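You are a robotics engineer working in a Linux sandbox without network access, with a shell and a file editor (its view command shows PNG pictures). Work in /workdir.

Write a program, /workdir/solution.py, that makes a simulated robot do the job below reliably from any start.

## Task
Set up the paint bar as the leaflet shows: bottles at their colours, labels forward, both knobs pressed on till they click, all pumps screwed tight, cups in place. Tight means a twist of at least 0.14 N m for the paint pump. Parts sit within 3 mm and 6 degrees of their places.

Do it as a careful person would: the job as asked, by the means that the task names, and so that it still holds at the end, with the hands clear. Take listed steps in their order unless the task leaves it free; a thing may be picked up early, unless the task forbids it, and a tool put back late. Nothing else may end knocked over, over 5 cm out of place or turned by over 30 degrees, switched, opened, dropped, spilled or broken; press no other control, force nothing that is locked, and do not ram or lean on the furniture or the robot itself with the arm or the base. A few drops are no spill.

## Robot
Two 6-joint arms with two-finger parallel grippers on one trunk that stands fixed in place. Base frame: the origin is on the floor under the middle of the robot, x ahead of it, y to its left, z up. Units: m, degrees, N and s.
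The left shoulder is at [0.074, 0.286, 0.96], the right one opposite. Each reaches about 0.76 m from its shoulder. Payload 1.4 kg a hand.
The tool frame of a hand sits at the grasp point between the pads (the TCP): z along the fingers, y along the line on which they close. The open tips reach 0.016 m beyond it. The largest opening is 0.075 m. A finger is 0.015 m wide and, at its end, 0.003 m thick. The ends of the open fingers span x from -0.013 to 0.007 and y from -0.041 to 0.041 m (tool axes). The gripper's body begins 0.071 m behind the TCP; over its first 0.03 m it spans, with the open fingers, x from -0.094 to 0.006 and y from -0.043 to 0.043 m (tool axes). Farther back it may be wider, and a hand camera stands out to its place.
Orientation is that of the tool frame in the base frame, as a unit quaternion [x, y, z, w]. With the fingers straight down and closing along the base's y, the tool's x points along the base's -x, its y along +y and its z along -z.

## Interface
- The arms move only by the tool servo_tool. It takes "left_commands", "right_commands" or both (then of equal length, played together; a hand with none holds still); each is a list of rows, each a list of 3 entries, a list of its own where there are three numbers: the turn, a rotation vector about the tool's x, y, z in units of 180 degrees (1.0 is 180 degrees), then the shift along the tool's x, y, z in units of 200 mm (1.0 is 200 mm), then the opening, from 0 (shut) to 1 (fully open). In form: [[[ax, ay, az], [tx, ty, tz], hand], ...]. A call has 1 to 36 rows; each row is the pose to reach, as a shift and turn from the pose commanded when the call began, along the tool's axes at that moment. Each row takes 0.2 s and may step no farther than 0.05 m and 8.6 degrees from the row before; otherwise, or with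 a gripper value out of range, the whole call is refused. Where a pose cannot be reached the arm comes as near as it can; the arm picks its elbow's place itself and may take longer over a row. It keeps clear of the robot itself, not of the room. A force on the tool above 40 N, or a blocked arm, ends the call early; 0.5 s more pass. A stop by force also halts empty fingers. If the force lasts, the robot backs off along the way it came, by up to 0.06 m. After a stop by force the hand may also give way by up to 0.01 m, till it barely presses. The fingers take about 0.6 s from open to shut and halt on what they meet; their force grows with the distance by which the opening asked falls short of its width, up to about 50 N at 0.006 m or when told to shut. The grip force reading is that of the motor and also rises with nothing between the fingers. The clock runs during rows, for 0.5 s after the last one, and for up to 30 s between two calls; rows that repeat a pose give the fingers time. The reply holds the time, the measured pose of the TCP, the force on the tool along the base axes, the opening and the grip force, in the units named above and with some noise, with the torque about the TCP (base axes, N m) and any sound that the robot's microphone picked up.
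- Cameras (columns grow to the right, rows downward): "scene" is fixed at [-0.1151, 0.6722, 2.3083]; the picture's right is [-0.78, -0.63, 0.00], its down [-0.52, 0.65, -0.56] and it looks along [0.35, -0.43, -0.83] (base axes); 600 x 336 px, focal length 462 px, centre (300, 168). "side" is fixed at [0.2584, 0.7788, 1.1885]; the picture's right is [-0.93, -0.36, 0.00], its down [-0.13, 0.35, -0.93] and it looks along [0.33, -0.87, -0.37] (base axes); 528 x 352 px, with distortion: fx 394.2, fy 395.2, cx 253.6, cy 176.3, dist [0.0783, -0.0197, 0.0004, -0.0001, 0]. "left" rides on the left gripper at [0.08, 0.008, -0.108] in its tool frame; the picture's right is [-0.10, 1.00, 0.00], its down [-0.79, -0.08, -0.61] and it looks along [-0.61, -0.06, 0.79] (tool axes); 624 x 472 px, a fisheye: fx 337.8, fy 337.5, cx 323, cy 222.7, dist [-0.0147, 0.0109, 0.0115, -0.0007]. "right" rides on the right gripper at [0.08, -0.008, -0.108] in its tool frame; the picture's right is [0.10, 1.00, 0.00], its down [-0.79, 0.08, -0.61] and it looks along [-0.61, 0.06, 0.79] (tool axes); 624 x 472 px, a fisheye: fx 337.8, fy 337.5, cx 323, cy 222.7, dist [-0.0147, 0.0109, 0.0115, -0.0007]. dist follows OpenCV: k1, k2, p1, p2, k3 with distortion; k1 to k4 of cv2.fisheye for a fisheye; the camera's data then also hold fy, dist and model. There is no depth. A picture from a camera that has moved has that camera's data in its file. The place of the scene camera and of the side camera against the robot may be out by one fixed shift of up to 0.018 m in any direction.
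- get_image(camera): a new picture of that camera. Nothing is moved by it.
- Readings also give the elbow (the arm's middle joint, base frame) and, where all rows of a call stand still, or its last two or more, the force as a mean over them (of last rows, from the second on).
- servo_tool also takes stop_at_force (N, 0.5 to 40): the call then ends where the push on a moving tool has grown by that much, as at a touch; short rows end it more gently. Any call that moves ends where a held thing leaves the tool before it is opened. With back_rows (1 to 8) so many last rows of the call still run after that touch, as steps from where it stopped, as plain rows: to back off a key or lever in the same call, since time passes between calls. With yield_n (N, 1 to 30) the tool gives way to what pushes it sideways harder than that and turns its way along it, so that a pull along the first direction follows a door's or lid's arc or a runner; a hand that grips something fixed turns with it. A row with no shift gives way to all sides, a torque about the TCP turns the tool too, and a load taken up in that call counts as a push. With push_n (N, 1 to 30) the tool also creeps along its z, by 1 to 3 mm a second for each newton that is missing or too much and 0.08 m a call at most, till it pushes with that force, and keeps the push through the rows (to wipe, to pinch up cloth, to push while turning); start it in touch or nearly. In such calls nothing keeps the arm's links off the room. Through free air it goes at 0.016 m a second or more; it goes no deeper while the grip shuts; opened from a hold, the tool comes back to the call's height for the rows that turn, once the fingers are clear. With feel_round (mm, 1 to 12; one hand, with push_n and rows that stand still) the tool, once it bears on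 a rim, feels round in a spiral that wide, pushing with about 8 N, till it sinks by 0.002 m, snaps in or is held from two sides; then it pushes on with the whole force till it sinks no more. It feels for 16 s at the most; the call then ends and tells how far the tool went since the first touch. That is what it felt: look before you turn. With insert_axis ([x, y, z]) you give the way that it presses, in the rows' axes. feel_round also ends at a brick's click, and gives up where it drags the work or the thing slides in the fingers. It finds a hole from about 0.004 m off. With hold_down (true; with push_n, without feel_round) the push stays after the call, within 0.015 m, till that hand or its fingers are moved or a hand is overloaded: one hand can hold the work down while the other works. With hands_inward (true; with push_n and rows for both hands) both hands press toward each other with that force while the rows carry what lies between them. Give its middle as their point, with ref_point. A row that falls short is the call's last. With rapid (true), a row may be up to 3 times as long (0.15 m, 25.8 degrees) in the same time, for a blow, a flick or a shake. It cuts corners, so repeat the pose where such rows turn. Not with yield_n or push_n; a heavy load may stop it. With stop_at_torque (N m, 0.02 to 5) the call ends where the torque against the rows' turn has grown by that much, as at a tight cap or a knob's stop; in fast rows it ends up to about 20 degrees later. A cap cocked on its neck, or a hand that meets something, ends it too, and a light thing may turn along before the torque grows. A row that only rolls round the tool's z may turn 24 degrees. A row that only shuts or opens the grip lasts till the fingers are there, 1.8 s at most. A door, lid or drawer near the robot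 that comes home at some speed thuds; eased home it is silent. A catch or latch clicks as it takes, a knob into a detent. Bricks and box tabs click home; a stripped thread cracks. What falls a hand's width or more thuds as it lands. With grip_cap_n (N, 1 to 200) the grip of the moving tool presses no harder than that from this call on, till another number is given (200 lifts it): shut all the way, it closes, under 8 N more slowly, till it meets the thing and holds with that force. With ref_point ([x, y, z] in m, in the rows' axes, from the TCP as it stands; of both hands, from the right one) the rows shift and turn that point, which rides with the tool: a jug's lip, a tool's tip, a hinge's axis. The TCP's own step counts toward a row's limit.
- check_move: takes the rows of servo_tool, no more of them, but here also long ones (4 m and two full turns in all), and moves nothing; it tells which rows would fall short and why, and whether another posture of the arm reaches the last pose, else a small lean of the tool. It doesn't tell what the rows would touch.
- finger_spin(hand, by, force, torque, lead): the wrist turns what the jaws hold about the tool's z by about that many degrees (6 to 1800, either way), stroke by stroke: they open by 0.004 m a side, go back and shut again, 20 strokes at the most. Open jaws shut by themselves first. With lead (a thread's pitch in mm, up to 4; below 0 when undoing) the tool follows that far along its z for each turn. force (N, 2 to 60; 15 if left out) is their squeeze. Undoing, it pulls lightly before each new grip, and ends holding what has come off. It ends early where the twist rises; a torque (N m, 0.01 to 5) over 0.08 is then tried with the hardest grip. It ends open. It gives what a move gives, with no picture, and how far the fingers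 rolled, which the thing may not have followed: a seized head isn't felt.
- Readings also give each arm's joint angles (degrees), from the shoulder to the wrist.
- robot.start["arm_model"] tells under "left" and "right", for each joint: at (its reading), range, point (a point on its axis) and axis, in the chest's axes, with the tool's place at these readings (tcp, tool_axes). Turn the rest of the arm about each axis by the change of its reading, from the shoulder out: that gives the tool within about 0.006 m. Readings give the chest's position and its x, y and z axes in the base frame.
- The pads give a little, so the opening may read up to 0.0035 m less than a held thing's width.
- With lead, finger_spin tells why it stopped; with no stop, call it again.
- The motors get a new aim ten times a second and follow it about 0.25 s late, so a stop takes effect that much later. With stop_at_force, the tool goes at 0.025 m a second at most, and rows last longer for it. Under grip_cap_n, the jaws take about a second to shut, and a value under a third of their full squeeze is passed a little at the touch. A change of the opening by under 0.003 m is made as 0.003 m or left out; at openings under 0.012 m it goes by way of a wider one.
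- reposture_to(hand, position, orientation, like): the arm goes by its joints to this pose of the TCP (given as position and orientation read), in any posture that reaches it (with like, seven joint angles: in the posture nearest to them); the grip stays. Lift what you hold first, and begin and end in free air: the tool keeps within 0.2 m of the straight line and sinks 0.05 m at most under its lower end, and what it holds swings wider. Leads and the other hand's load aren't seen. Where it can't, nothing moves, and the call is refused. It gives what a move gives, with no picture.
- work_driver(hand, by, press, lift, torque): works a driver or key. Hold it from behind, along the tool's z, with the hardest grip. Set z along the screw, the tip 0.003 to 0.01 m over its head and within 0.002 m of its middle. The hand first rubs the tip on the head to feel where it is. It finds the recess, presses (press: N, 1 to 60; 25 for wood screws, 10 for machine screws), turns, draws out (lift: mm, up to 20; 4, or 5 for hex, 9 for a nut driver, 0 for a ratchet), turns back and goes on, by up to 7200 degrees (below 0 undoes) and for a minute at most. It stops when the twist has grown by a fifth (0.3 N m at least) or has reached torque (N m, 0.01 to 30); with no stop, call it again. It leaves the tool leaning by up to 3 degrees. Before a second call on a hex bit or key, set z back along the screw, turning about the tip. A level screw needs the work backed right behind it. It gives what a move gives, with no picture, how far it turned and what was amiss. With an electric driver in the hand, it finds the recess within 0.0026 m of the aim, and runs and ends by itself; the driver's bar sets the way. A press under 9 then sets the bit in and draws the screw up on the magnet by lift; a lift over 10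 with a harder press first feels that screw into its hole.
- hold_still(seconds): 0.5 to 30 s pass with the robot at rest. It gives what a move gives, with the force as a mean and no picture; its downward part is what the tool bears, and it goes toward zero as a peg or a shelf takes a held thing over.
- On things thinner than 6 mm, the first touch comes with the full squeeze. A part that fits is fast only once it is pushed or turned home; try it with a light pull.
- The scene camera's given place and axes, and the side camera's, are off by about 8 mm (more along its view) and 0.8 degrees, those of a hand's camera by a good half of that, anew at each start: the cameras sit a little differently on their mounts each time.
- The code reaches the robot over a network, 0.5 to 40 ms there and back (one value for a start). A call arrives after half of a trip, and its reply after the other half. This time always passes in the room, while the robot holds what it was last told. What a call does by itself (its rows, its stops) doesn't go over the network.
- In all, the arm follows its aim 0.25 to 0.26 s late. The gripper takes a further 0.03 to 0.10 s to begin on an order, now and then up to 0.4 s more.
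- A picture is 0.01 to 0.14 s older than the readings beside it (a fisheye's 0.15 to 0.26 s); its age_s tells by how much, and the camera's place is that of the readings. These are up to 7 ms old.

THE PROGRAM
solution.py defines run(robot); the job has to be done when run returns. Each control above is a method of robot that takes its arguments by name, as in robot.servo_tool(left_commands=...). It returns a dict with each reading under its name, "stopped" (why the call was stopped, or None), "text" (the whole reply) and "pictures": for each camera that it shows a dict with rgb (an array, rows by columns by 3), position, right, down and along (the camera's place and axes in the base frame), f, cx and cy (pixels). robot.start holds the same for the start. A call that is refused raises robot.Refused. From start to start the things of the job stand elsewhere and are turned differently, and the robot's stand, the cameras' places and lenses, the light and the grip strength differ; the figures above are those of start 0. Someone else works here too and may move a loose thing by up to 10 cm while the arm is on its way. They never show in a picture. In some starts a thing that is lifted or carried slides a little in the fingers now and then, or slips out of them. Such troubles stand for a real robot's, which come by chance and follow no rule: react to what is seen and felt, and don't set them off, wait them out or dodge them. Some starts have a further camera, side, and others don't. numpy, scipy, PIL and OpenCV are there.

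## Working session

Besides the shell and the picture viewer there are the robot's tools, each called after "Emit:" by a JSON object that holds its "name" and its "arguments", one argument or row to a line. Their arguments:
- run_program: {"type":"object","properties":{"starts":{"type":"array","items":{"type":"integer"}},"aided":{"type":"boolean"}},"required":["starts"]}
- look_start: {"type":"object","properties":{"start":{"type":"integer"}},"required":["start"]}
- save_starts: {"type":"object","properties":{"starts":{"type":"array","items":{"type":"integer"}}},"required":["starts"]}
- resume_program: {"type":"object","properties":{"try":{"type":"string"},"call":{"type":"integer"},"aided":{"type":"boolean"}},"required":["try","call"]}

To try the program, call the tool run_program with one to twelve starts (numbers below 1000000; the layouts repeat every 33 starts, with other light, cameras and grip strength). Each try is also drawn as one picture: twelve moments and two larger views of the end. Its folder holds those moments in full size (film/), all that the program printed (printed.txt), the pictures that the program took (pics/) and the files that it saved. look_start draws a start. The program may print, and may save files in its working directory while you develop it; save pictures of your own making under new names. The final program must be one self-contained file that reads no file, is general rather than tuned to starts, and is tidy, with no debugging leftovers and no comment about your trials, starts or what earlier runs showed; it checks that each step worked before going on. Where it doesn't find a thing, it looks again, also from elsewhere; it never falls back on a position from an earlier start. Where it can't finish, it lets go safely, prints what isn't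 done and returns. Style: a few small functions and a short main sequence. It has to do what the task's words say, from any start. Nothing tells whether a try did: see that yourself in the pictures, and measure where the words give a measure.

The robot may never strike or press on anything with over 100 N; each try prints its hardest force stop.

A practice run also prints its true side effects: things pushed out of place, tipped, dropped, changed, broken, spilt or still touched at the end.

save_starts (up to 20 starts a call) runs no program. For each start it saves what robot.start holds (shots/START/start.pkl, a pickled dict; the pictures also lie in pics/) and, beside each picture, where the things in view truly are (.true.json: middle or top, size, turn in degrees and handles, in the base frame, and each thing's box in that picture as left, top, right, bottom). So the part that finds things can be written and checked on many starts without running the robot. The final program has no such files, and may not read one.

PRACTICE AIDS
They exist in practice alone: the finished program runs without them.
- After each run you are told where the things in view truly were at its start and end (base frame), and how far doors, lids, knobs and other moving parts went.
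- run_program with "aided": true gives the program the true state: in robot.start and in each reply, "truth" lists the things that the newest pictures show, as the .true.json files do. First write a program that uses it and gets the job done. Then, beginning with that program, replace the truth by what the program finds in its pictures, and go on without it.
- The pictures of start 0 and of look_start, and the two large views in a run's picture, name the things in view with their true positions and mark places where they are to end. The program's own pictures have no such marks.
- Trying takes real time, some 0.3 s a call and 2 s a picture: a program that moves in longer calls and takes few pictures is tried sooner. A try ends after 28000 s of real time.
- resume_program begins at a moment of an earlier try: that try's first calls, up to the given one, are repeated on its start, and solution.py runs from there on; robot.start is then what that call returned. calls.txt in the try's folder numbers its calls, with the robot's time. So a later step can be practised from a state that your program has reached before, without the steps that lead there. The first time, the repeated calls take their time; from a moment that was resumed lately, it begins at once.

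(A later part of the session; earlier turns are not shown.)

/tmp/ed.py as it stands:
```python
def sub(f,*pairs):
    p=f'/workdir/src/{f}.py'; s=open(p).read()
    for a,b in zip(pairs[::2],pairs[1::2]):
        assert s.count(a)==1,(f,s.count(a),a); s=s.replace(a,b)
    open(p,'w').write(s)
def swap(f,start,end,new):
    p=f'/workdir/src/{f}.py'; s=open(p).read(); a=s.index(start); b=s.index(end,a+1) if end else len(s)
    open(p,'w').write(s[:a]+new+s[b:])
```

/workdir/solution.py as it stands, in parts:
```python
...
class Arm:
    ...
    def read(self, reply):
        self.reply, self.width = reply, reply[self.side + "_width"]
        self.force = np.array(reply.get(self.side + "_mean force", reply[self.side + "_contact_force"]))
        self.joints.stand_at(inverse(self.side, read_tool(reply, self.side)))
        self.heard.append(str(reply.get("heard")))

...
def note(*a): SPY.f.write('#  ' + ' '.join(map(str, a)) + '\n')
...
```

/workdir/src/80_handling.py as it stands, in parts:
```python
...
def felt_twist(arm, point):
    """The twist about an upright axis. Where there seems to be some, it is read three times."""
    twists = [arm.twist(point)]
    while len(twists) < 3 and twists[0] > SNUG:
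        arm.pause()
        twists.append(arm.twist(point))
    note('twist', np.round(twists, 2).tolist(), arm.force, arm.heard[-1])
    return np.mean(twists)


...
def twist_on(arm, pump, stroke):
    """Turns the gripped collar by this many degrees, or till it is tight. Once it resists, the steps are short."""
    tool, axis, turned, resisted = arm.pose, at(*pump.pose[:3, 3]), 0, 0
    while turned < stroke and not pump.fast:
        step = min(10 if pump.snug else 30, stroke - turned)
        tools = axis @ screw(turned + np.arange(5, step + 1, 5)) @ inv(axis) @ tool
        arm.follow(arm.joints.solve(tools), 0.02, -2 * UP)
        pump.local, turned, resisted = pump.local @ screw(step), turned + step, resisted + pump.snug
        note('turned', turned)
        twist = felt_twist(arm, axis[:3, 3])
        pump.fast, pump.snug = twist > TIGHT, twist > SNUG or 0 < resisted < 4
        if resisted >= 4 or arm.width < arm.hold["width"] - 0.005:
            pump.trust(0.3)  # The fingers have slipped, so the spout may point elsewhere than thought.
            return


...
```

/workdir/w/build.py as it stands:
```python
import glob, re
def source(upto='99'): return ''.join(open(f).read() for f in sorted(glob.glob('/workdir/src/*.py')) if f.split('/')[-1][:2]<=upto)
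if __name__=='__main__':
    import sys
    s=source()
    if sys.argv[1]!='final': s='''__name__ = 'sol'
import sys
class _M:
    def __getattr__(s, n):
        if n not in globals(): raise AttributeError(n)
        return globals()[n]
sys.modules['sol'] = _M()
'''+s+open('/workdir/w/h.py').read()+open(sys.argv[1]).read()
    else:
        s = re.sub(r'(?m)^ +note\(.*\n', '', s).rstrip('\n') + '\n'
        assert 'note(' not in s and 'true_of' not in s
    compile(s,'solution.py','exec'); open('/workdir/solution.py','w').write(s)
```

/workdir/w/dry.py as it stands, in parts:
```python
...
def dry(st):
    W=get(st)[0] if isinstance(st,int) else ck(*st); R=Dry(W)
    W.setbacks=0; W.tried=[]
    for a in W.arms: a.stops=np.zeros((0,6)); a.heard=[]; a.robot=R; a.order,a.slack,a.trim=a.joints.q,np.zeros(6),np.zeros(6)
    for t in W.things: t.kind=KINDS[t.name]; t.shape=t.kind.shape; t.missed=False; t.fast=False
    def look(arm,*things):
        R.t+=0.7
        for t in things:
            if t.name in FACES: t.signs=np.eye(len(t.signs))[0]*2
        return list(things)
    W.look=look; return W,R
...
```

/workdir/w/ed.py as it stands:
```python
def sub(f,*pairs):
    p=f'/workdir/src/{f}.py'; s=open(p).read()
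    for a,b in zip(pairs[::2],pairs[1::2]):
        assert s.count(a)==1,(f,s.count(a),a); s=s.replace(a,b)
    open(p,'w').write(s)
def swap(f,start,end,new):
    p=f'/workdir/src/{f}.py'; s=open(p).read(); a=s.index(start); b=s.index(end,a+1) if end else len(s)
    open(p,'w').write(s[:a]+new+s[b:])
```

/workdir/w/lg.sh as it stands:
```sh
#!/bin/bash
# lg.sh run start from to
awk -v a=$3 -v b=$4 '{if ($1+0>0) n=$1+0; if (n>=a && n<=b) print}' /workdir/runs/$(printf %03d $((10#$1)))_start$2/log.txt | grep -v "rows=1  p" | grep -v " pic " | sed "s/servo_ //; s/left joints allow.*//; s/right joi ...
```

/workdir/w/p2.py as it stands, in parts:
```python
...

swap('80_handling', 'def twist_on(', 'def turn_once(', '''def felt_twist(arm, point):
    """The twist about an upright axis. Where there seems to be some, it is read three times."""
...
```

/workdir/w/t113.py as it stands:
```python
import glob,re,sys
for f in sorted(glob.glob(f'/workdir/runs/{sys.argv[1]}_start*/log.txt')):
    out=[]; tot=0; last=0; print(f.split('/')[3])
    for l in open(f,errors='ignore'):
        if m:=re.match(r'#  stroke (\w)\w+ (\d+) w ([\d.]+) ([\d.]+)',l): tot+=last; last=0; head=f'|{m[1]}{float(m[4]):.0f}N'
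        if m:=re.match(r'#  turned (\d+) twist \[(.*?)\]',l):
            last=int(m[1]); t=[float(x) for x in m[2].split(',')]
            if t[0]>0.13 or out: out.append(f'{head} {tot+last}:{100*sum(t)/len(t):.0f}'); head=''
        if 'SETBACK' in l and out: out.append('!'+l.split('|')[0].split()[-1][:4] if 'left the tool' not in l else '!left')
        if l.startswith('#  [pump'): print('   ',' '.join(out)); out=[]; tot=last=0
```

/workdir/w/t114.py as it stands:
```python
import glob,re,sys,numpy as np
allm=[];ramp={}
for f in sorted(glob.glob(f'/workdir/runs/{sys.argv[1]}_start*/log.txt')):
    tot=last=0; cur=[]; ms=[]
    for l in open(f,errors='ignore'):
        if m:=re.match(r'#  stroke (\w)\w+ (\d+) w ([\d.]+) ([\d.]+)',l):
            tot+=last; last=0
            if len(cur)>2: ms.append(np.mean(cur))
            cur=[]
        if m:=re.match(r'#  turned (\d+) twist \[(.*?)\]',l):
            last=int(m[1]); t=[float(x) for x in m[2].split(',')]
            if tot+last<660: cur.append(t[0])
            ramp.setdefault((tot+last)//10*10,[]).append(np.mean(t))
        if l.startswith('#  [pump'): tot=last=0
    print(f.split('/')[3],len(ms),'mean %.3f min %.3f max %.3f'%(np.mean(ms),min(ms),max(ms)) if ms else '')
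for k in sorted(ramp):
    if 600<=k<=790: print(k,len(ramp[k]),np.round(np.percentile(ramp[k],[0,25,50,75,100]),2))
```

View /workdir/w/a.png

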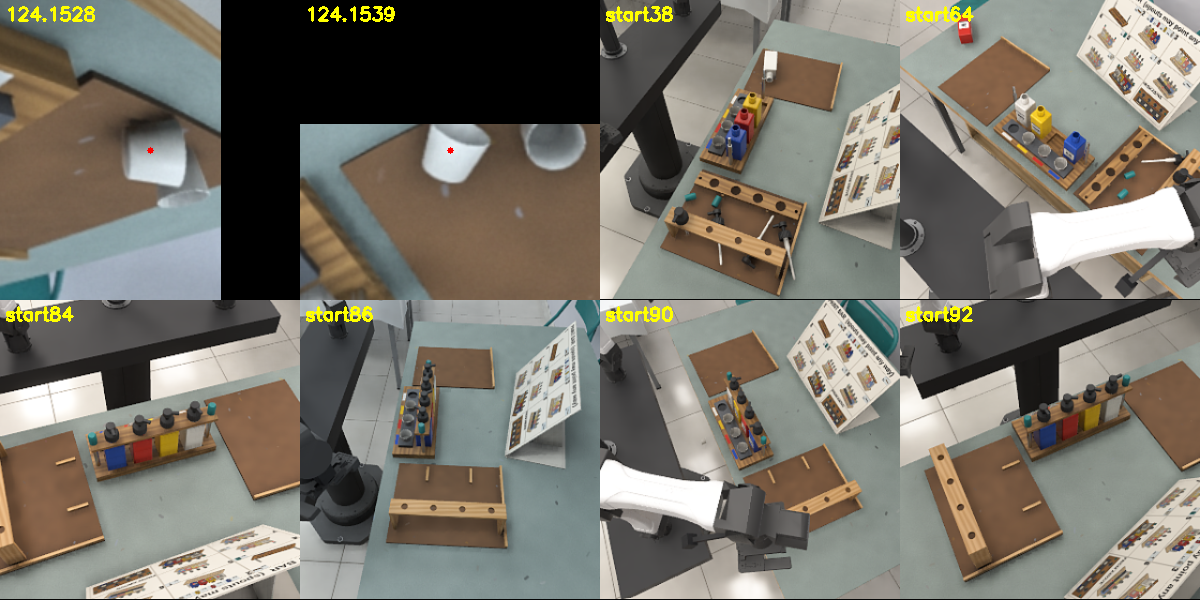

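```bash
cd /workdir/w; grep -h SETBACK ../runs/031_start12[2578]/log.txt | cut -c1-215; echo; grep -n "stopped" ../runs/031_start125/log.txt | cut -c1-260; echo; W=150 bash lg.sh 31 125 1262 1271 | tail -16
```

```text
#  SETBACK the base is not where it was | insert < install
#  SETBACK the fingers missed the pump | shut < close_on < take < take < take_for < fetch < install
#  SETBACK the fingers missed the pump | shut < close_on < take < take < take_for < fetch < install
#  SETBACK the right arm was stopped in row 4 (right hand): the held thing left the tool; the commanded pose is now the measured one | take_stop < play < follow < _f < glide < take < take < take_for < fetch < instal
#  SETBACK the right arm was stopped in row 6 (right hand): the held thing left the tool; the commanded pose is now the measured one | take_stop < play < follow < _f < travel < insert < install
#  SETBACK the fingers missed the rail | shut < close_on < take < take < take_for < fetch < install
#  SETBACK the cup is not where it was | reach_for < take < take < take_for < fetch < install
#  SETBACK the left arm was stopped in row 8 (left hand): the held thing left the tool; the commanded pose is now the measured one | take_stop < play < follow < _f < travel < insert < install
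#  SETBACK the right arm was stopped in row 4 (right hand): the held thing left the tool; the commanded pose is now the measured one | take_stop < play < follow < _f < glide < take < take < take_for < fetch < instal
#  SETBACK the right arm has met something | review < follow < _f < glide < lower_in < insert < install
#  SETBACK the right arm was stopped in row 10 (right hand): the held thing left the tool; the commanded pose is now the measured one | take_stop < play < follow < _f < glide < lower_in < insert < install
#  SETBACK the cup is not where it was | reach_for < take < take < take_for < fetch < install
#  SETBACK the cup does not sit in its seat | insert < install

409:329 t=509.1 servo_ r rows=4  p=[ 512.5 -297.8  800. ] F=[-0.2, 1.1, -0.7] M=[0.0, -0.04, 0.0] w=0.0 stopped in row 4 (right hand): the held thing left the tool; the comma  err=[2.6 0.9 1.8] 0.6 
410:#  SETBACK the right arm was stopped in row 4 (right hand): the held thing left the tool; the commanded pose is now the measured one | take_stop < play < follow < _f < glide < take < take < take_for < fetch < install
1675:1271 t=1879.2 servo_ r rows=9  p=[ 514.3 -309.9  868.2] F=[-0.1, 1.0, 0.1] M=[0.02, 0.02, -0.02] w=0.0 stopped in row 6 (right hand): the held thing left the tool; the comma  err=[ 16.8 -24.9 -33.1] 9.2 
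1676:#  SETBACK the right arm was stopped in row 6 (right hand): the held thing left the tool; the commanded pose is now the measured one | take_stop < play < follow < _f < travel < insert < install
1949:1478 t=2200.8 servo_ l rows=1 {'grip_cap_n': 200} p=[542.5 113.4 777.7] F=[-0.1, 0.0, -0.5] M=[0.05, 0.0, -0.02] w=6.1 stopped in row 1 (left hand): the force on the tool passed its limit a stops so far: 1, the hardest at 40 N

# look 1262 r pum 0.37/56!(1)
1263 t=1870.3 r rows=4 p=[ 567.4 -381.8 764.7] F=[-0.2, 0.5, 2.7] w=50.6 err=[ 1.4 -0.7 -1.3] 0.2 
1264 t=1871.2 r rows=2 p=[ 562.3 -382.4 764.8] F=[0.5, 0.0, 1.4] w=50.6 err=[-3.7 -0.2 -1.2] 0.8 
1265 t=1872.1 r rows=2 p=[ 567.3 -382.4 767.6] F=[-1.1, 0.3, -0.7] w=50.6 err=[ 1.4 -0.2 1.6] 0.3 
1266 t=1873.0 r rows=2 p=[ 566.9 -381.8 765.8] F=[0.1, 0.2, 0.7] w=50.6 err=[ 0.9 0.4 -0.3] 0.3 
1267 t=1874.7 r rows=1 {'grip_cap_n': 30} p=[ 566.8 -381.5 765.7] F=[0.7, 0.7, 1.8] w=32.0 
1268 t=1875.8 r rows=3 p=[ 564.4 -381.2 770.7] F=[0.6, 1.0, -0.8] w=32.0 err=[-2.4 0.3 -5. ] 1.1 
# look 1270 r pum 0.42/45(2)
# width 32.0 None
1271 t=1879.2 r rows=9 p=[ 514.3 -309.9 868.2] F=[-0.1, 1.0, 0.1] w=0.0 stopped in row 6 (right hand): the held thing left the tool; the comma err=[ 1
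# SETBACK the right arm was stopped in row 6 (right hand): the held thing left the tool; the commanded pose is now the measured one | take_stop < play
# [trouble1271] call 1271 t=1879 cpu=187
```

```bash
cd /workdir/w; W=190 bash lg.sh 31 125 1467 1482 | tail -24; awk '$1==1478' ../runs/031_start125/log.txt | cut -c1-400; grep -n "^1478" -B0 -A0 ../runs/031_start125/calls.txt | cut -c1-200; echo; W=170 bash lg.sh 31 122 975 984 | tail -12;  W=170 bash lg.sh 31 122 1046 1054 | tail -11; python sv.py 31 125 $(ls ../runs/031_start125 | grep -o -E "^v_14[67][0-9]" | cut -c3- | tail -1):rail:110 31/122 $(ls ../runs/031_start122 | grep -o -E "^v_9[78][0-9]" | cut -c3- | tail -1):pump:110 $(ls ../runs/031_start122 | grep -o -E "^v_10(4[0-9]|5[0-2])" | cut -c3- | tail -1):pump:110
```

```text
1467 t=2182.6 r rows=3 p=[ 402.6 -186.9 969. ] F=[-0.7, -0.1, -0.4] w=45.4 err=[0.1 0.6 0.6] 0.3 
1468 t=2185.5 r rows=12 p=[ 268.8 -475.4 1029.6] F=[0.8, -0.6, -0.7] w=45.4 err=[ 2. -1.8 -0.4] 0.2 
1469 t=2190.7 l rows=1 {'grip_cap_n': 200} p=[ 266.6 475.3 1029.5] F=[-0.3, 0.7, 1.2] w=19.8 
1470 t=2195.1 l rows=19 p=[520.7 114. 814.3] F=[-0.1, -0.5, 0.0] w=19.8 err=[ 2.2 -1.4 8. ] 1.2 
# look 1472 l rai 0.66/87(1) whi 0.55/9(0)
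1473 t=2197.1 l rows=3 p=[525.5 114.2 786. ] F=[-1.5, 0.6, 0.5] w=19.8 err=[-3. 0.6 -4.9] 0.7 
1474 t=2198.0 l rows=2 p=[531.1 118.1 789.9] F=[-0.4, -1.2, -0.4] w=19.8 err=[ 1.8 2.5 -1.1] 0.2 
# look 1476 l rai 0.63/80(1)
1477 t=2199.9 l rows=3 p=[540.5 115. 775.3] F=[-0.3, 0.5, -0.2] w=19.8 err=[ 1. -0.6 1.1] 0.4 
1478 t=2200.8 l rows=1 {'grip_cap_n': 200} p=[542.5 113.4 777.7] F=[-0.1, 0.0, -0.5] w=6.1 stopped in row 1 (left hand): the force on the tool passed its limit a stops so far: 1, the hardest
1479 t=2201.5 l rows=1 {'grip_cap_n': 200} p=[543.2 113.3 777.6] F=[0.6, 0.3, 0.3] w=20.2 stops so far: 1, the hardest at 40 N
1480 t=2202.8 l rows=4 p=[521.7 116.6 809.1] F=[0.3, -1.2, 0.3] w=20.2 stops so far: 1, the hardest at 40 N err=[-1. 3. -2.8] 0.5 
# SETBACK the fingers missed the rail | shut < close_on < take < take < take_for < fetch < install
# [trouble1480] call 1480 t=2203 cpu=235
1481 t=2207.2 l rows=19 p=[ 267.3 470.8 1031.5] F=[0.8, 0.3, -0.6] w=20.2 stops so far: 1, the hardest at 40 N err=[ 0.5 -2.8 1.5] 0.2 
1482 t=2208.5 l rows=1 {'grip_cap_n': 200} p=[ 266. 469.7 1031. ] F=[0.5, 0.5, 0.7] w=74.6 stops so far: 1, the hardest at 40 N
1478 t=2200.8 servo_ l rows=1 {'grip_cap_n': 200} p=[542.5 113.4 777.7] F=[-0.1, 0.0, -0.5] M=[0.05, 0.0, -0.02] w=6.1 stopped in row 1 (left hand): the force on the tool passed its limit a stops so far: 1, the hardest at 40 N
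1478:1478 2200.8 s servo_tool

# look 975 r pum 0.50/71(4)
976 t=1380.9 r rows=3 p=[ 416.8 -494.5 779.3] F=[-0.6, 0.1, 0.7] w=16.1 err=[-1. 1.5 -3. ] 0.5 
977 t=1381.8 r rows=2 p=[ 417.6 -494.8 780.2] F=[-0.8, 0.1, -0.9] w=16.1 err=[-0.5 0.6 -2.1] 0.4 
# look 979 r pum 0.51/50(1)
980 t=1383.8 r rows=3 p=[ 425.5 -484.4 769.1] F=[0.8, 0.0, -0.4] w=16.1 err=[-0.4 1.2 1.8] 0.3 
981 t=1384.9 r rows=1 {'grip_cap_n': 30} p=[ 425.7 -483.9 768.2] F=[0.3, -0.7, -0.2] w=0.0 stopped in row 1 (right hand): the held thing left the tool; the comma 
982 t=1385.8 r rows=1 {'grip_cap_n': 200} p=[ 425.4 -484.4 768.4] F=[0.4, -0.3, -0.8] w=16.1 
983 t=1387.3 r rows=5 p=[ 409. -505.1 797.2] F=[-0.7, 0.2, -0.5] w=16.1 err=[-0.1 0.7 -1. ] 0.5 
# SETBACK the fingers missed the pump | shut < close_on < take < take < take_for < fetch < install
# [trouble983] call 983 t=1387 cpu=123
984 t=1388.5 r rows=3 p=[ 393.2 -528.2 830. ] F=[1.1, -0.5, -0.3] w=16.1 err=[ 0.2 -1.5 3. ] 0.3 
# look 1047 r pum 0.41/102(3)
1048 t=1497.9 r rows=3 p=[ 492.7 -558.3 769.1] F=[-0.3, 0.8, 0.5] w=31.3 err=[ 2. -1.3 4. ] 0.7 
1049 t=1498.8 r rows=2 p=[ 493.1 -557.1 766.6] F=[-0.7, 0.0, 0.8] w=31.3 err=[ 1.1 -2. 1.3] 0.4 
1050 t=1499.8 r rows=2 p=[ 492.6 -555.9 766. ] F=[-0.8, 0.0, 1.4] w=31.3 err=[ 0.6 -0.8 0.7] 0.3 
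1051 t=1501.3 r rows=1 {'grip_cap_n': 30} p=[ 491.7 -553.1 764.5] F=[-0.1, -0.4, 0.7] w=0.0 
1052 t=1502.2 r rows=1 {'grip_cap_n': 200} p=[ 491.2 -552.5 763. ] F=[0.0, 0.3, -0.5] w=31.1 
1053 t=1503.7 r rows=5 p=[ 465.6 -548.3 791. ] F=[0.5, -0.8, -0.8] w=31.1 err=[-2.7 5.3 -4.9] 1.1 
# SETBACK the fingers missed the pump | shut < close_on < take < take < take_for < fetch < install
# [trouble1053] call 1053 t=1504 cpu=176
1054 t=1507.9 r rows=18 p=[ 267.3 -475.3 1030.7] F=[-0.1, -0.3, 0.3] w=31.1 err=[ 0.5 -1.7 0.7] 0.2 
```

View /workdir/w/a.png

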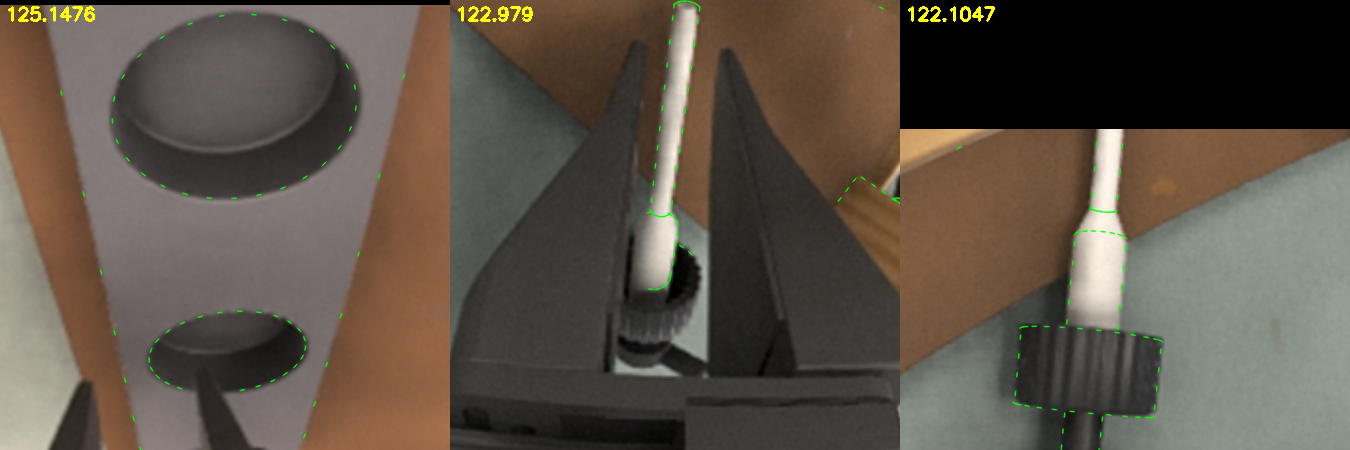

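```bash
cd /workdir/w; cat > p4.py <<'EOF'
from ed import *
sub('80_handling', "    note('twist', np.round(twists, 2).tolist(), arm.force, arm.heard[-1])\n", "",
"""        note('turned', turned)
        twist = felt_twist(arm, axis[:3, 3])
""", """        twist = felt_twist(arm, axis[:3, 3])
        note('turned %d' % turned, 'twist', [round(float(twist), 2)], arm.force, arm.heard[-1])
""")
EOF
python p4.py; sed -i 's/t.missed=False; t.fast=False/t.missed=False; t.fast=False; t.snug=False/' dry.py; timeout 550 python dry.py 31:120:survey 2>&1 | tail -8 | cut -c1-600; cd ..; python w/build.py w/e3.py; python -c "import ast;ast.parse(open('solution.py').read())"; rm -rf w/src_032; cp -r src w/src_032
```

```text
31:120:survey ba:l35.4/t29/w16 wh:l2.5/t45/w22 ye:l1.4/t30/w22 re:l2.4/t59/w22 bl:l1.6/t29/w22 pl:r1.8/t20/w42 kn:r5.3/t37/w18 kn:l0.8/t15/w0 kn:r2.6/t26/w18 kn:r0.8/t15/w0 pu:r2.0/t40/w33 (l160) (l200) (l160) (l200) pu:r1.9/t40/w33 (l130) (l170) (l170) (l220) (l180) pu:r2.3/t21/w33 (r150) (r150) (l100) (l140) (r150) (r150) pu:r5.1/t49/w21 pu:r2.9/t40/w33 (r220) (r220) (r180) (r200) ra:l3.8/t30/w6 cu:l2.1/t45/w38 cu:l2.4/t46/w38 cu:l2.4/t14/w38 cu:l2.5/t14/w38 | sim 1378 s, 678 calls, cpu 68
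```

Emit:
{"name": "run_program", "arguments": {
  "starts": [130,131,132,133,134,135,136,137,138,139],
  "aided": false
}}

```text
start 130: the program ran to its end; ended at 2117 s after 1523 calls; force stops 0; side effects: none; picture: runs/032_start130/film.png
truly, at the start (base frame, m): paint bar base middle [0.544, -0.029, 0.816], turned -87.0 degrees; white paint bottle middle [0.709, 0.206, 0.808], turned -97.0 degrees; portion cup middle [0.44, 0.364, 0.762], turned -90.0 degrees; yellow paint bottle middle [0.515, 0.276, 0.814], turned -94.0 degrees; portion cup middle [0.438, 0.26, 0.762], turned 87.0 degrees; red paint bottle middle [0.719, 0.368, 0.808], turned 49.0 degrees; portion cup middle [0.368, 0.343, 0.762], turned 174.0 degrees; blue paint bottle middle [0.515, 0.364, 0.814], turned -96.0 degrees; portion cup middle [0.37, 0.284, 0.762], turned -90.0 degrees; neck plate middle [0.496, -0.258, 0.758], turned -3.0 degrees; cup rail middle [0.491, 0.188, 0.754], turned 0.0 degrees; paint pump middle [0.383, -0.414, 0.823], turned -3.0 degrees; paint pump middle [0.455, -0.418, 0.823], turned -3.0 degrees; paint pump middle [0.527, -0.422, 0.823], turned -3.0 degrees; paint pump middle [0.61, -0.356, 0.76], turned -177.0 degrees; post knob middle [0.431, -0.323, 0.755], turned 91.0 degrees
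truly, at the end (base frame, m): paint bar base middle [0.404, -0.034, 0.816], turned -91.0 degrees; white paint bottle middle [0.435, 0.064, 0.816], turned -92.0 degrees; portion cup middle [0.375, -0.132, 0.778], turned -68.0 degrees; yellow paint bottle middle [0.435, -0.002, 0.816], turned -92.0 degrees; portion cup middle [0.375, -0.067, 0.778], turned 24.0 degrees; red paint bottle middle [0.434, -0.068, 0.816], turned -92.0 degrees; portion cup middle [0.376, 0.0, 0.778], turned 115.0 degrees; blue paint bottle middle [0.434, -0.134, 0.816], turned -92.0 degrees; portion cup middle [0.378, 0.065, 0.778], turned -122.0 degrees; neck plate middle [0.434, -0.035, 0.861], turned 89.0 degrees; cup rail middle [0.376, -0.034, 0.766], turned -91.0 degrees; paint pump middle [0.439, -0.069, 0.842], turned 75.0 degrees; paint pump middle [0.441, 0.064, 0.843], turned 89.0 degrees; paint pump middle [0.44, -0.003, 0.842], turned 78.0 degrees; paint pump middle [0.434, -0.128, 0.843], turned 171.0 degrees; post knob middle [0.436, 0.108, 0.881], turned -180.0 degrees
su50 wh125 ye167 re248 bl293 pl351 kn421 kn490 pu653 pu831 pu997 | 1018 fingers missed the pump pu1242 | 1254 left arm was stopped in row 4 (left hand ra1356 cu1403 cu1444 cu1485 cu1520 en1523 
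undone [] cpu 186

start 131: the program ran to its end; ended at 2252 s after 1625 calls; force stops 0; side effects: none; picture: runs/032_start131/film.png
truly, at the start (base frame, m): paint bar base middle [0.451, -0.086, 0.816], turned -162.0 degrees; white paint bottle middle [0.56, 0.219, 0.814], turned 37.0 degrees; portion cup middle [0.41, 0.313, 0.762], turned -90.0 degrees; yellow paint bottle middle [0.485, 0.225, 0.814], turned -94.0 degrees; portion cup middle [0.41, 0.233, 0.762], turned -90.0 degrees; red paint bottle middle [0.581, 0.32, 0.814], turned -91.0 degrees; portion cup middle [0.34, 0.313, 0.762], turned -90.0 degrees; blue paint bottle middle [0.485, 0.313, 0.814], turned -96.0 degrees; portion cup middle [0.34, 0.233, 0.762], turned -90.0 degrees; neck plate middle [0.461, -0.298, 0.758], turned 0.0 degrees; cup rail middle [0.46, 0.137, 0.754], turned 0.0 degrees; paint pump middle [0.319, -0.49, 0.754], turned 19.0 degrees; paint pump middle [0.499, -0.496, 0.761], turned -121.0 degrees; paint pump middle [0.512, -0.4, 0.761], turned 24.0 degrees; paint pump middle [0.649, -0.473, 0.758], turned 8.0 degrees; post knob middle [0.376, -0.374, 0.755], turned 94.0 degrees
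truly, at the end (base frame, m): paint bar base middle [0.408, -0.081, 0.816], turned -89.0 degrees; white paint bottle middle [0.438, 0.018, 0.816], turned -91.0 degrees; portion cup middle [0.381, -0.114, 0.778], turned -68.0 degrees; yellow paint bottle middle [0.439, -0.048, 0.816], turned -91.0 degrees; portion cup middle [0.382, -0.18, 0.778], turned -147.0 degrees; red paint bottle middle [0.44, -0.114, 0.816], turned -91.0 degrees; portion cup middle [0.381, -0.048, 0.778], turned -161.0 degrees; blue paint bottle middle [0.44, -0.18, 0.816], turned -91.0 degrees; portion cup middle [0.379, 0.018, 0.778], turned -144.0 degrees; neck plate middle [0.44, -0.081, 0.861], turned 91.0 degrees; cup rail middle [0.381, -0.081, 0.766], turned 91.0 degrees; paint pump middle [0.443, -0.044, 0.842], turned 139.0 degrees; paint pump middle [0.441, -0.109, 0.843], turned 161.0 degrees; paint pump middle [0.439, 0.023, 0.842], turned 175.0 degrees; paint pump middle [0.445, -0.178, 0.842], turned 108.0 degrees; post knob middle [0.438, 0.062, 0.881], turned -178.0 degrees
su72 wh145 ye186 re232 bl283 pl333 kn407 | 427 right arm was stopped in row 13 (right h kn583 pu796 pu968 pu1141 | 1161 right arm was stopped in row 4 (right ha pu1416 ra1461 cu1500 cu1547 cu1585 cu1621 en1625 
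undone [] cpu 236

start 132: the program ran to its end; ended at 1992 s after 1498 calls; force stops 0; side effects: none; picture: runs/032_start132/film.png
truly, at the start (base frame, m): paint bar base middle [0.553, -0.079, 0.816], turned -95.0 degrees; white paint bottle middle [0.726, 0.201, 0.808], turned -83.0 degrees; portion cup middle [0.46, 0.313, 0.762], turned -90.0 degrees; yellow paint bottle middle [0.535, 0.225, 0.814], turned -94.0 degrees; portion cup middle [0.457, 0.204, 0.762], turned 136.0 degrees; red paint bottle middle [0.717, 0.285, 0.808], turned -167.0 degrees; portion cup middle [0.39, 0.313, 0.762], turned -90.0 degrees; blue paint bottle middle [0.535, 0.313, 0.814], turned -96.0 degrees; portion cup middle [0.372, 0.199, 0.762], turned 154.0 degrees; neck plate middle [0.511, -0.309, 0.758], turned 2.0 degrees; cup rail middle [0.51, 0.137, 0.754], turned 0.0 degrees; paint pump middle [0.424, -0.411, 0.761], turned -14.0 degrees; paint pump middle [0.486, -0.473, 0.823], turned 2.0 degrees; paint pump middle [0.591, -0.43, 0.761], turned -67.0 degrees; paint pump middle [0.727, -0.374, 0.755], turned -25.0 degrees; post knob middle [0.463, -0.357, 0.755], turned 37.0 degrees
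truly, at the end (base frame, m): paint bar base middle [0.403, -0.087, 0.816], turned -89.0 degrees; white paint bottle middle [0.433, 0.012, 0.816], turned -91.0 degrees; portion cup middle [0.377, -0.119, 0.778], turned -64.0 degrees; yellow paint bottle middle [0.434, -0.054, 0.816], turned -91.0 degrees; portion cup middle [0.378, -0.186, 0.778], turned 112.0 degrees; red paint bottle middle [0.435, -0.12, 0.816], turned -91.0 degrees; portion cup middle [0.374, -0.054, 0.778], turned -159.0 degrees; blue paint bottle middle [0.435, -0.186, 0.816], turned -91.0 degrees; portion cup middle [0.374, 0.011, 0.778], turned 127.0 degrees; neck plate middle [0.434, -0.087, 0.861], turned 90.0 degrees; cup rail middle [0.376, -0.087, 0.766], turned -89.0 degrees; paint pump middle [0.436, -0.049, 0.843], turned 156.0 degrees; paint pump middle [0.438, 0.009, 0.842], turned 52.0 degrees; paint pump middle [0.437, -0.115, 0.842], turned 147.0 degrees; paint pump middle [0.43, -0.184, 0.842], turned -108.0 degrees; post knob middle [0.433, 0.056, 0.881], turned -177.0 degrees
su50 wh122 ye162 | 210 left arm cannot reach re298 bl348 pl391 | 443 right arm has met something kn519 kn583 pu743 pu929 pu1099 pu1280 ra1330 cu1373 cu1416 cu1455 cu1494 en1498 
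undone [] cpu 166

start 133: the program ran to its end; ended at 2104 s after 1547 calls; force stops 0; side effects: none; picture: runs/032_start133/film.png
truly, at the start (base frame, m): paint bar base middle [0.448, -0.038, 0.816], turned -90.0 degrees; white paint bottle middle [0.611, 0.246, 0.808], turned -17.0 degrees; portion cup middle [0.384, 0.355, 0.762], turned 158.0 degrees; yellow paint bottle middle [0.46, 0.269, 0.814], turned -89.0 degrees; portion cup middle [0.383, 0.255, 0.762], turned 4.0 degrees; red paint bottle middle [0.525, 0.363, 0.814], turned -87.0 degrees; portion cup middle [0.29, 0.363, 0.762], turned -90.0 degrees; blue paint bottle middle [0.45, 0.355, 0.814], turned -13.0 degrees; portion cup middle [0.29, 0.283, 0.762], turned -90.0 degrees; neck plate middle [0.411, -0.248, 0.758], turned 0.0 degrees; cup rail middle [0.303, 0.119, 0.753], turned 97.0 degrees; paint pump middle [0.285, -0.382, 0.758], turned -132.0 degrees; paint pump middle [0.369, -0.371, 0.761], turned -163.0 degrees; paint pump middle [0.488, -0.354, 0.761], turned 166.0 degrees; paint pump middle [0.641, -0.39, 0.749], turned -7.0 degrees; post knob middle [0.305, -0.317, 0.761], turned -90.0 degrees
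truly, at the end (base frame, m): paint bar base middle [0.405, -0.03, 0.816], turned -90.0 degrees; white paint bottle middle [0.436, 0.07, 0.816], turned -91.0 degrees; portion cup middle [0.377, -0.128, 0.778], turned 77.0 degrees; yellow paint bottle middle [0.436, 0.004, 0.816], turned -91.0 degrees; portion cup middle [0.377, -0.062, 0.778], turned -58.0 degrees; red paint bottle middle [0.436, -0.062, 0.816], turned -91.0 degrees; portion cup middle [0.377, 0.005, 0.778], turned 126.0 degrees; blue paint bottle middle [0.436, -0.128, 0.816], turned -91.0 degrees; portion cup middle [0.376, 0.07, 0.778], turned -154.0 degrees; neck plate middle [0.437, -0.03, 0.861], turned 90.0 degrees; cup rail middle [0.377, -0.029, 0.766], turned 90.0 degrees; paint pump middle [0.438, -0.057, 0.842], turned 162.0 degrees; paint pump middle [0.432, 0.073, 0.843], turned -132.0 degrees; paint pump middle [0.437, 0.009, 0.842], turned 165.0 degrees; paint pump middle [0.442, -0.127, 0.842], turned 103.0 degrees; post knob middle [0.437, -0.172, 0.881], turned -62.0 degrees
su50 wh142 ye186 re226 bl271 pl321 | 334 knob is not where it was | 398 right arm cannot reach kn532 kn620 pu777 pu950 pu1166 pu1331 ra1374 cu1417 cu1457 cu1501 cu1544 en1547 
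undone [] cpu 159

start 134: the program ran to its end; ended at 2219 s after 1602 calls; force stops 0; side effects: none; picture: runs/032_start134/film.png
truly, at the start (base frame, m): paint bar base middle [0.453, -0.077, 0.816], turned -90.0 degrees; white paint bottle middle [0.618, 0.222, 0.808], turned 54.0 degrees; portion cup middle [0.36, 0.313, 0.762], turned -90.0 degrees; yellow paint bottle middle [0.434, 0.201, 0.814], turned 4.0 degrees; portion cup middle [0.372, 0.199, 0.762], turned -8.0 degrees; red paint bottle middle [0.525, 0.313, 0.814], turned -87.0 degrees; portion cup middle [0.29, 0.313, 0.762], turned -90.0 degrees; blue paint bottle middle [0.435, 0.313, 0.814], turned -96.0 degrees; portion cup middle [0.266, 0.232, 0.762], turned -149.0 degrees; neck plate middle [0.421, -0.294, 0.758], turned -1.0 degrees; cup rail middle [0.41, 0.137, 0.754], turned 0.0 degrees; paint pump middle [0.283, -0.49, 0.761], turned 94.0 degrees; paint pump middle [0.43, -0.493, 0.755], turned -13.0 degrees; paint pump middle [0.475, -0.4, 0.761], turned 5.0 degrees; paint pump middle [0.572, -0.417, 0.762], turned -48.0 degrees; post knob middle [0.336, -0.383, 0.755], turned -118.0 degrees
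truly, at the end (base frame, m): paint bar base middle [0.385, -0.079, 0.816], turned -90.0 degrees; white paint bottle middle [0.415, 0.02, 0.816], turned -90.0 degrees; portion cup middle [0.357, -0.112, 0.778], turned -177.0 degrees; yellow paint bottle middle [0.415, -0.046, 0.816], turned -90.0 degrees; portion cup middle [0.357, -0.177, 0.778], turned -54.0 degrees; red paint bottle middle [0.416, -0.112, 0.816], turned -91.0 degrees; portion cup middle [0.357, -0.046, 0.778], turned 151.0 degrees; blue paint bottle middle [0.416, -0.178, 0.816], turned -91.0 degrees; portion cup middle [0.356, 0.02, 0.778], turned 148.0 degrees; neck plate middle [0.416, -0.079, 0.861], turned 90.0 degrees; cup rail middle [0.357, -0.078, 0.766], turned 90.0 degrees; paint pump middle [0.419, -0.042, 0.842], turned 140.0 degrees; paint pump middle [0.419, -0.108, 0.842], turned 142.0 degrees; paint pump middle [0.414, 0.025, 0.842], turned -175.0 degrees; paint pump middle [0.411, -0.177, 0.842], turned -104.0 degrees; post knob middle [0.416, -0.222, 0.881], turned -167.0 degrees
su50 wh138 ye186 re236 bl291 pl334 kn404 kn505 pu733 pu954 pu1114 pu1306 | 1325 left arm was stopped in row 8 (left hand ra1428 cu1471 cu1513 cu1556 cu1599 en1602 
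undone [] cpu 175

start 135: the program ran to its end; ended at 3044 s after 2094 calls; force stops 0; side effects: none; picture: runs/032_start135/film.png
truly, at the start (base frame, m): paint bar base middle [0.556, -0.137, 0.816], turned -176.0 degrees; white paint bottle middle [0.67, 0.212, 0.814], turned 130.0 degrees; portion cup middle [0.497, 0.31, 0.762], turned -88.0 degrees; yellow paint bottle middle [0.576, 0.225, 0.814], turned -92.0 degrees; portion cup middle [0.485, 0.228, 0.762], turned 127.0 degrees; red paint bottle middle [0.773, 0.232, 0.808], turned -7.0 degrees; portion cup middle [0.42, 0.338, 0.762], turned 63.0 degrees; blue paint bottle middle [0.572, 0.295, 0.814], turned -113.0 degrees; portion cup middle [0.415, 0.207, 0.762], turned -39.0 degrees; neck plate middle [0.561, -0.298, 0.758], turned 0.0 degrees; cup rail middle [0.512, 0.068, 0.752], turned -14.0 degrees; paint pump middle [0.427, -0.427, 0.761], turned -178.0 degrees; paint pump middle [0.55, -0.529, 0.749], turned -79.0 degrees; paint pump middle [0.662, -0.486, 0.761], turned -178.0 degrees; paint pump middle [0.742, -0.423, 0.757], turned 4.0 degrees; post knob middle [0.477, -0.391, 0.755], turned -133.0 degrees
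truly, at the end (base frame, m): paint bar base middle [0.449, -0.08, 0.816], turned -90.0 degrees; white paint bottle middle [0.48, 0.019, 0.816], turned -91.0 degrees; portion cup middle [0.422, -0.113, 0.778], turned -63.0 degrees; yellow paint bottle middle [0.48, -0.047, 0.816], turned -92.0 degrees; portion cup middle [0.422, -0.178, 0.778], turned 84.0 degrees; red paint bottle middle [0.48, -0.113, 0.816], turned -91.0 degrees; portion cup middle [0.42, 0.019, 0.778], turned -19.0 degrees; blue paint bottle middle [0.481, -0.179, 0.816], turned -92.0 degrees; portion cup middle [0.422, -0.047, 0.778], turned -65.0 degrees; neck plate middle [0.481, -0.081, 0.861], turned 90.0 degrees; cup rail middle [0.422, -0.08, 0.766], turned -90.0 degrees; paint pump middle [0.477, -0.043, 0.842], turned -134.0 degrees; paint pump middle [0.481, 0.024, 0.842], turned 175.0 degrees; paint pump middle [0.486, -0.177, 0.842], turned 109.0 degrees; paint pump middle [0.483, -0.108, 0.842], turned 152.0 degrees; post knob middle [0.48, 0.063, 0.881], turned 136.0 degrees
su50 | 126 left arm was stopped in row 9 (left hand | 321 right arm was stopped in row 5 (right ha wh452 ye495 re567 bl618 pl658 kn723 kn826 pu1049 pu1269 pu1507 | 1536 fingers missed the pump | 1617 right arm was stopped in row 5 (right ha pu1872 ra1922 cu1970 cu2016 cu2054 cu2091 en2094 
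undone [] cpu 351

start 136: the program ran to its end; ended at 2317 s after 1624 calls; force stops 0; side effects: none; picture: runs/032_start136/film.png
truly, at the start (base frame, m): paint bar base middle [0.576, 0.02, 0.816], turned -88.0 degrees; white paint bottle middle [0.625, 0.325, 0.814], turned -85.0 degrees; portion cup middle [0.48, 0.424, 0.762], turned -151.0 degrees; yellow paint bottle middle [0.535, 0.325, 0.814], turned -94.0 degrees; portion cup middle [0.466, 0.322, 0.762], turned 21.0 degrees; red paint bottle middle [0.723, 0.358, 0.808], turned 98.0 degrees; portion cup middle [0.39, 0.413, 0.762], turned -90.0 degrees; blue paint bottle middle [0.563, 0.442, 0.814], turned -42.0 degrees; portion cup middle [0.361, 0.326, 0.762], turned 119.0 degrees; neck plate middle [0.511, -0.198, 0.758], turned 0.0 degrees; cup rail middle [0.51, 0.237, 0.754], turned 0.0 degrees; paint pump middle [0.404, -0.391, 0.761], turned 148.0 degrees; paint pump middle [0.497, -0.307, 0.761], turned -3.0 degrees; paint pump middle [0.548, -0.392, 0.761], turned 91.0 degrees; paint pump middle [0.713, -0.345, 0.755], turned -17.0 degrees; post knob middle [0.387, -0.247, 0.755], turned -119.0 degrees
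truly, at the end (base frame, m): paint bar base middle [0.428, 0.013, 0.816], turned -90.0 degrees; white paint bottle middle [0.46, 0.111, 0.816], turned -92.0 degrees; portion cup middle [0.4, -0.086, 0.778], turned -151.0 degrees; yellow paint bottle middle [0.459, 0.045, 0.816], turned -92.0 degrees; portion cup middle [0.4, 0.047, 0.778], turned 23.0 degrees; red paint bottle middle [0.459, -0.021, 0.816], turned -92.0 degrees; portion cup middle [0.401, -0.02, 0.778], turned -177.0 degrees; blue paint bottle middle [0.459, -0.087, 0.816], turned -92.0 degrees; portion cup middle [0.4, 0.113, 0.778], turned 40.0 degrees; neck plate middle [0.46, 0.012, 0.861], turned 90.0 degrees; cup rail middle [0.401, 0.013, 0.766], turned -90.0 degrees; paint pump middle [0.46, 0.051, 0.842], turned 173.0 degrees; paint pump middle [0.465, 0.112, 0.843], turned 92.0 degrees; paint pump middle [0.46, -0.015, 0.842], turned 170.0 degrees; paint pump middle [0.461, -0.082, 0.842], turned 160.0 degrees; post knob middle [0.46, 0.155, 0.881], turned 69.0 degrees
su50 wh118 ye158 re231 | 254 base is not where it was bl317 pl360 kn438 kn534 pu732 pu949 pu1163 pu1355 ra1395 cu1440 | 1446 cup is not where it was cu1535 cu1576 cu1621 en1624 
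undone [] cpu 185

start 137: the program ran to its end; ended at 2290 s after 1652 calls; force stops 0; side effects: none; picture: runs/032_start137/film.png
truly, at the start (base frame, m): paint bar base middle [0.548, -0.051, 0.816], turned -173.0 degrees; white paint bottle middle [0.763, 0.186, 0.808], turned 73.0 degrees; portion cup middle [0.486, 0.3, 0.762], turned 124.0 degrees; yellow paint bottle middle [0.57, 0.225, 0.814], turned -91.0 degrees; portion cup middle [0.494, 0.229, 0.762], turned -87.0 degrees; red paint bottle middle [0.771, 0.286, 0.808], turned 66.0 degrees; portion cup middle [0.42, 0.305, 0.762], turned -87.0 degrees; blue paint bottle middle [0.575, 0.305, 0.814], turned 97.0 degrees; portion cup middle [0.424, 0.225, 0.762], turned -87.0 degrees; neck plate middle [0.561, -0.298, 0.758], turned 0.0 degrees; cup rail middle [0.549, 0.136, 0.754], turned 3.0 degrees; paint pump middle [0.457, -0.46, 0.823], turned 0.0 degrees; paint pump middle [0.533, -0.437, 0.761], turned -151.0 degrees; paint pump middle [0.642, -0.403, 0.761], turned -11.0 degrees; paint pump middle [0.708, -0.406, 0.761], turned -151.0 degrees; post knob middle [0.417, -0.359, 0.755], turned 129.0 degrees
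truly, at the end (base frame, m): paint bar base middle [0.449, -0.083, 0.816], turned -90.0 degrees; white paint bottle middle [0.48, 0.016, 0.816], turned -91.0 degrees; portion cup middle [0.422, -0.181, 0.778], turned 103.0 degrees; yellow paint bottle middle [0.48, -0.05, 0.816], turned -91.0 degrees; portion cup middle [0.421, -0.114, 0.778], turned -115.0 degrees; red paint bottle middle [0.48, -0.116, 0.816], turned -91.0 degrees; portion cup middle [0.421, 0.017, 0.778], turned -132.0 degrees; blue paint bottle middle [0.481, -0.182, 0.816], turned -91.0 degrees; portion cup middle [0.421, -0.049, 0.778], turned -132.0 degrees; neck plate middle [0.481, -0.083, 0.861], turned 90.0 degrees; cup rail middle [0.422, -0.082, 0.766], turned 90.0 degrees; paint pump middle [0.485, 0.017, 0.842], turned 92.0 degrees; paint pump middle [0.477, -0.112, 0.842], turned -137.0 degrees; paint pump middle [0.483, -0.045, 0.842], turned 149.0 degrees; paint pump middle [0.476, -0.18, 0.842], turned -105.0 degrees; post knob middle [0.48, 0.06, 0.881], turned 168.0 degrees
su50 wh173 ye224 re300 bl368 pl417 kn484 kn577 pu782 pu1021 pu1223 pu1422 ra1470 cu1514 cu1566 cu1607 cu1648 en1652 
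undone [] cpu 213

start 138: the program ran to its end; ended at 2231 s after 1592 calls; force stops 0; side effects: none; picture: runs/032_start138/film.png
truly, at the start (base frame, m): paint bar base middle [0.505, -0.075, 0.816], turned 87.0 degrees; white paint bottle middle [0.705, 0.211, 0.808], turned -26.0 degrees; portion cup middle [0.44, 0.313, 0.762], turned -90.0 degrees; yellow paint bottle middle [0.547, 0.206, 0.814], turned -22.0 degrees; portion cup middle [0.422, 0.214, 0.762], turned -177.0 degrees; red paint bottle middle [0.724, 0.292, 0.808], turned -104.0 degrees; portion cup middle [0.354, 0.276, 0.762], turned -6.0 degrees; blue paint bottle middle [0.534, 0.322, 0.814], turned -4.0 degrees; portion cup middle [0.36, 0.198, 0.762], turned 115.0 degrees; neck plate middle [0.521, -0.293, 0.758], turned -1.0 degrees; cup rail middle [0.49, 0.137, 0.754], turned 0.0 degrees; paint pump middle [0.397, -0.514, 0.758], turned -112.0 degrees; paint pump middle [0.487, -0.455, 0.823], turned -1.0 degrees; paint pump middle [0.546, -0.481, 0.761], turned 91.0 degrees; paint pump middle [0.693, -0.426, 0.757], turned -9.0 degrees; post knob middle [0.345, -0.334, 0.749], turned 120.0 degrees
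truly, at the end (base frame, m): paint bar base middle [0.402, -0.082, 0.816], turned -90.0 degrees; white paint bottle middle [0.432, 0.017, 0.816], turned -91.0 degrees; portion cup middle [0.375, -0.182, 0.778], turned -68.0 degrees; yellow paint bottle middle [0.433, -0.049, 0.816], turned -91.0 degrees; portion cup middle [0.375, -0.116, 0.778], turned -178.0 degrees; red paint bottle middle [0.433, -0.115, 0.816], turned -92.0 degrees; portion cup middle [0.374, -0.049, 0.778], turned -56.0 degrees; blue paint bottle middle [0.433, -0.181, 0.816], turned -91.0 degrees; portion cup middle [0.373, 0.016, 0.778], turned 58.0 degrees; neck plate middle [0.434, -0.082, 0.861], turned 90.0 degrees; cup rail middle [0.374, -0.083, 0.766], turned 90.0 degrees; paint pump middle [0.437, -0.046, 0.842], turned 122.0 degrees; paint pump middle [0.438, 0.016, 0.842], turned 82.0 degrees; paint pump middle [0.437, -0.112, 0.842], turned 122.0 degrees; paint pump middle [0.431, -0.186, 0.842], turned -18.0 degrees; post knob middle [0.432, 0.061, 0.881], turned 79.0 degrees
su86 wh154 ye193 re239 bl282 pl324 kn429 kn493 pu677 pu852 pu1071 pu1298 ra1345 cu1401 | 1406 cup is not where it was cu1499 cu1550 cu1589 en1592 
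undone [] cpu 186

start 139: the program ran to its end; ended at 2156 s after 1478 calls; force stops 0; side effects: none; picture: runs/032_start139/film.png
truly, at the start (base frame, m): paint bar base middle [0.425, 0.246, 0.816], turned 179.0 degrees; white paint bottle middle [0.669, 0.561, 0.808], turned 61.0 degrees; portion cup middle [0.399, 0.603, 0.762], turned 4.0 degrees; yellow paint bottle middle [0.48, 0.515, 0.814], turned -96.0 degrees; portion cup middle [0.406, 0.526, 0.762], turned -92.0 degrees; red paint bottle middle [0.573, 0.6, 0.814], turned -89.0 degrees; portion cup middle [0.322, 0.592, 0.762], turned 65.0 degrees; blue paint bottle middle [0.491, 0.616, 0.814], turned 128.0 degrees; portion cup middle [0.336, 0.529, 0.762], turned -92.0 degrees; neck plate middle [0.445, 0.003, 0.758], turned -2.0 degrees; cup rail middle [0.452, 0.428, 0.754], turned -2.0 degrees; paint pump middle [0.307, -0.186, 0.755], turned -91.0 degrees; paint pump middle [0.45, -0.215, 0.753], turned -82.0 degrees; paint pump middle [0.5, -0.112, 0.761], turned -107.0 degrees; paint pump middle [0.606, -0.163, 0.817], turned -70.0 degrees; post knob middle [0.383, -0.037, 0.755], turned 73.0 degrees
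truly, at the end (base frame, m): paint bar base middle [0.405, 0.216, 0.816], turned -90.0 degrees; white paint bottle middle [0.436, 0.315, 0.816], turned -91.0 degrees; portion cup middle [0.376, 0.25, 0.778], turned -77.0 degrees; yellow paint bottle middle [0.436, 0.249, 0.816], turned -92.0 degrees; portion cup middle [0.377, 0.118, 0.778], turned -69.0 degrees; red paint bottle middle [0.436, 0.183, 0.816], turned -92.0 degrees; portion cup middle [0.377, 0.184, 0.778], turned -19.0 degrees; blue paint bottle middle [0.436, 0.117, 0.816], turned -92.0 degrees; portion cup middle [0.378, 0.316, 0.778], turned -118.0 degrees; neck plate middle [0.436, 0.216, 0.861], turned 90.0 degrees; cup rail middle [0.377, 0.217, 0.766], turned 90.0 degrees; paint pump middle [0.436, 0.189, 0.842], turned -176.0 degrees; paint pump middle [0.434, 0.32, 0.842], turned -157.0 degrees; paint pump middle [0.432, 0.12, 0.843], turned -124.0 degrees; paint pump middle [0.431, 0.248, 0.842], turned -77.0 degrees; post knob middle [0.436, 0.359, 0.881], turned 98.0 degrees
su50 wh156 ye199 re246 bl301 pl343 kn446 kn510 pu674 pu834 pu1004 pu1188 ra1254 | 1302 cup does not sit in its seat cu1356 cu1393 cu1434 cu1474 en1478 
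undone [] cpu 190
```

```bash
cd /workdir/w; python t113.py 032; echo; for s in 130 131 132 133 134 135 136 137 138 139; do echo -n "$s clicks "; grep -h "press" ../runs/032_start$s/log.txt | grep -c -i -E "snap|click" | tr '\n' ';'; done; echo; grep -il crack ../runs/032_start*/log.txt; python t114.py 032 | tail -12; grep -h -c -i thud ../runs/032_start*/log.txt | tr '\n' ' '
```

```text
032_start130
    |l27N 710:14 |l28N 720:25
    |l27N 730:27
    |r27N 710:18  720:25  730:50
    |r26N 710:16  720:25
032_start131
    |r28N 730:23  740:51
    |r27N 710:17 |r28N 720:21  730:38
    |r29N 710:19  720:27
    |r27N 720:22  730:35
032_start132
    |l30N 720:25  730:45
    |r29N 720:25
    |r26N 720:20 |r30N 730:41
    |r29N 720:25  730:39
032_start133
    |l31N 710:18  720:25
    |r31N 730:54
    |r31N 720:23 |r31N 730:66
    |r26N 730:52
032_start134
    |l29N 720:20 |r30N 730:48
    |r30N 720:23  730:32
    |r29N 720:23 |r30N 730:48
    |r29N 720:24  730:28
032_start135
    |l31N 720:19  730:32
    |l30N 730:49
    |r30N 720:24  730:36
    |r30N 730:39
032_start136
    |l27N 710:15 |l28N 720:25
    |l28N 730:28
    |r30N 710:16  720:23  730:61
    |r28N 710:19  720:24  730:38
032_start137
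    |r28N 710:15  720:22  730:20 |l28N 740:54
    |l29N 710:17 |r28N 720:20  730:18  740:44
    |r28N 730:31
    |r28N 730:30
032_start138
    |r27N 720:20 |l25N 730:16  740:52
    |r26N 730:18  740:55
    |r27N 720:24  730:51
    |r26N 710:15  720:23 |r27N 730:34
032_start139
    |l28N 730:59
    |l26N 720:24  730:38
    |l27N 710:17  720:23  730:39
    |l26N 710:17  720:27

130 clicks 2;131 clicks 2;132 clicks 2;133 clicks 2;134 clicks 2;135 clicks 2;136 clicks 2;137 clicks 2;138 clicks 2;139 clicks 2;
630 11 [0.   0.02 0.03 0.04 0.06]
640 18 [-0.02  0.03  0.04  0.05  0.07]
650 13 [0.01 0.02 0.03 0.05 0.08]
660 11 [0.   0.02 0.04 0.05 0.07]
670 18 [-0.01  0.02  0.03  0.05  0.07]
680 14 [0.   0.03 0.03 0.05 0.08]
690 13 [-0.02  0.01  0.02  0.04  0.06]
700 16 [0.04 0.07 0.09 0.1  0.12]
710 15 [0.13 0.15 0.17 0.18 0.19]
720 29 [0.19 0.22 0.24 0.25 0.27]
730 33 [0.16 0.3  0.38 0.48 0.66]
740 5 [0.44 0.51 0.52 0.54 0.55]
0 0 0 0 0 0 0 0 0 0 
```

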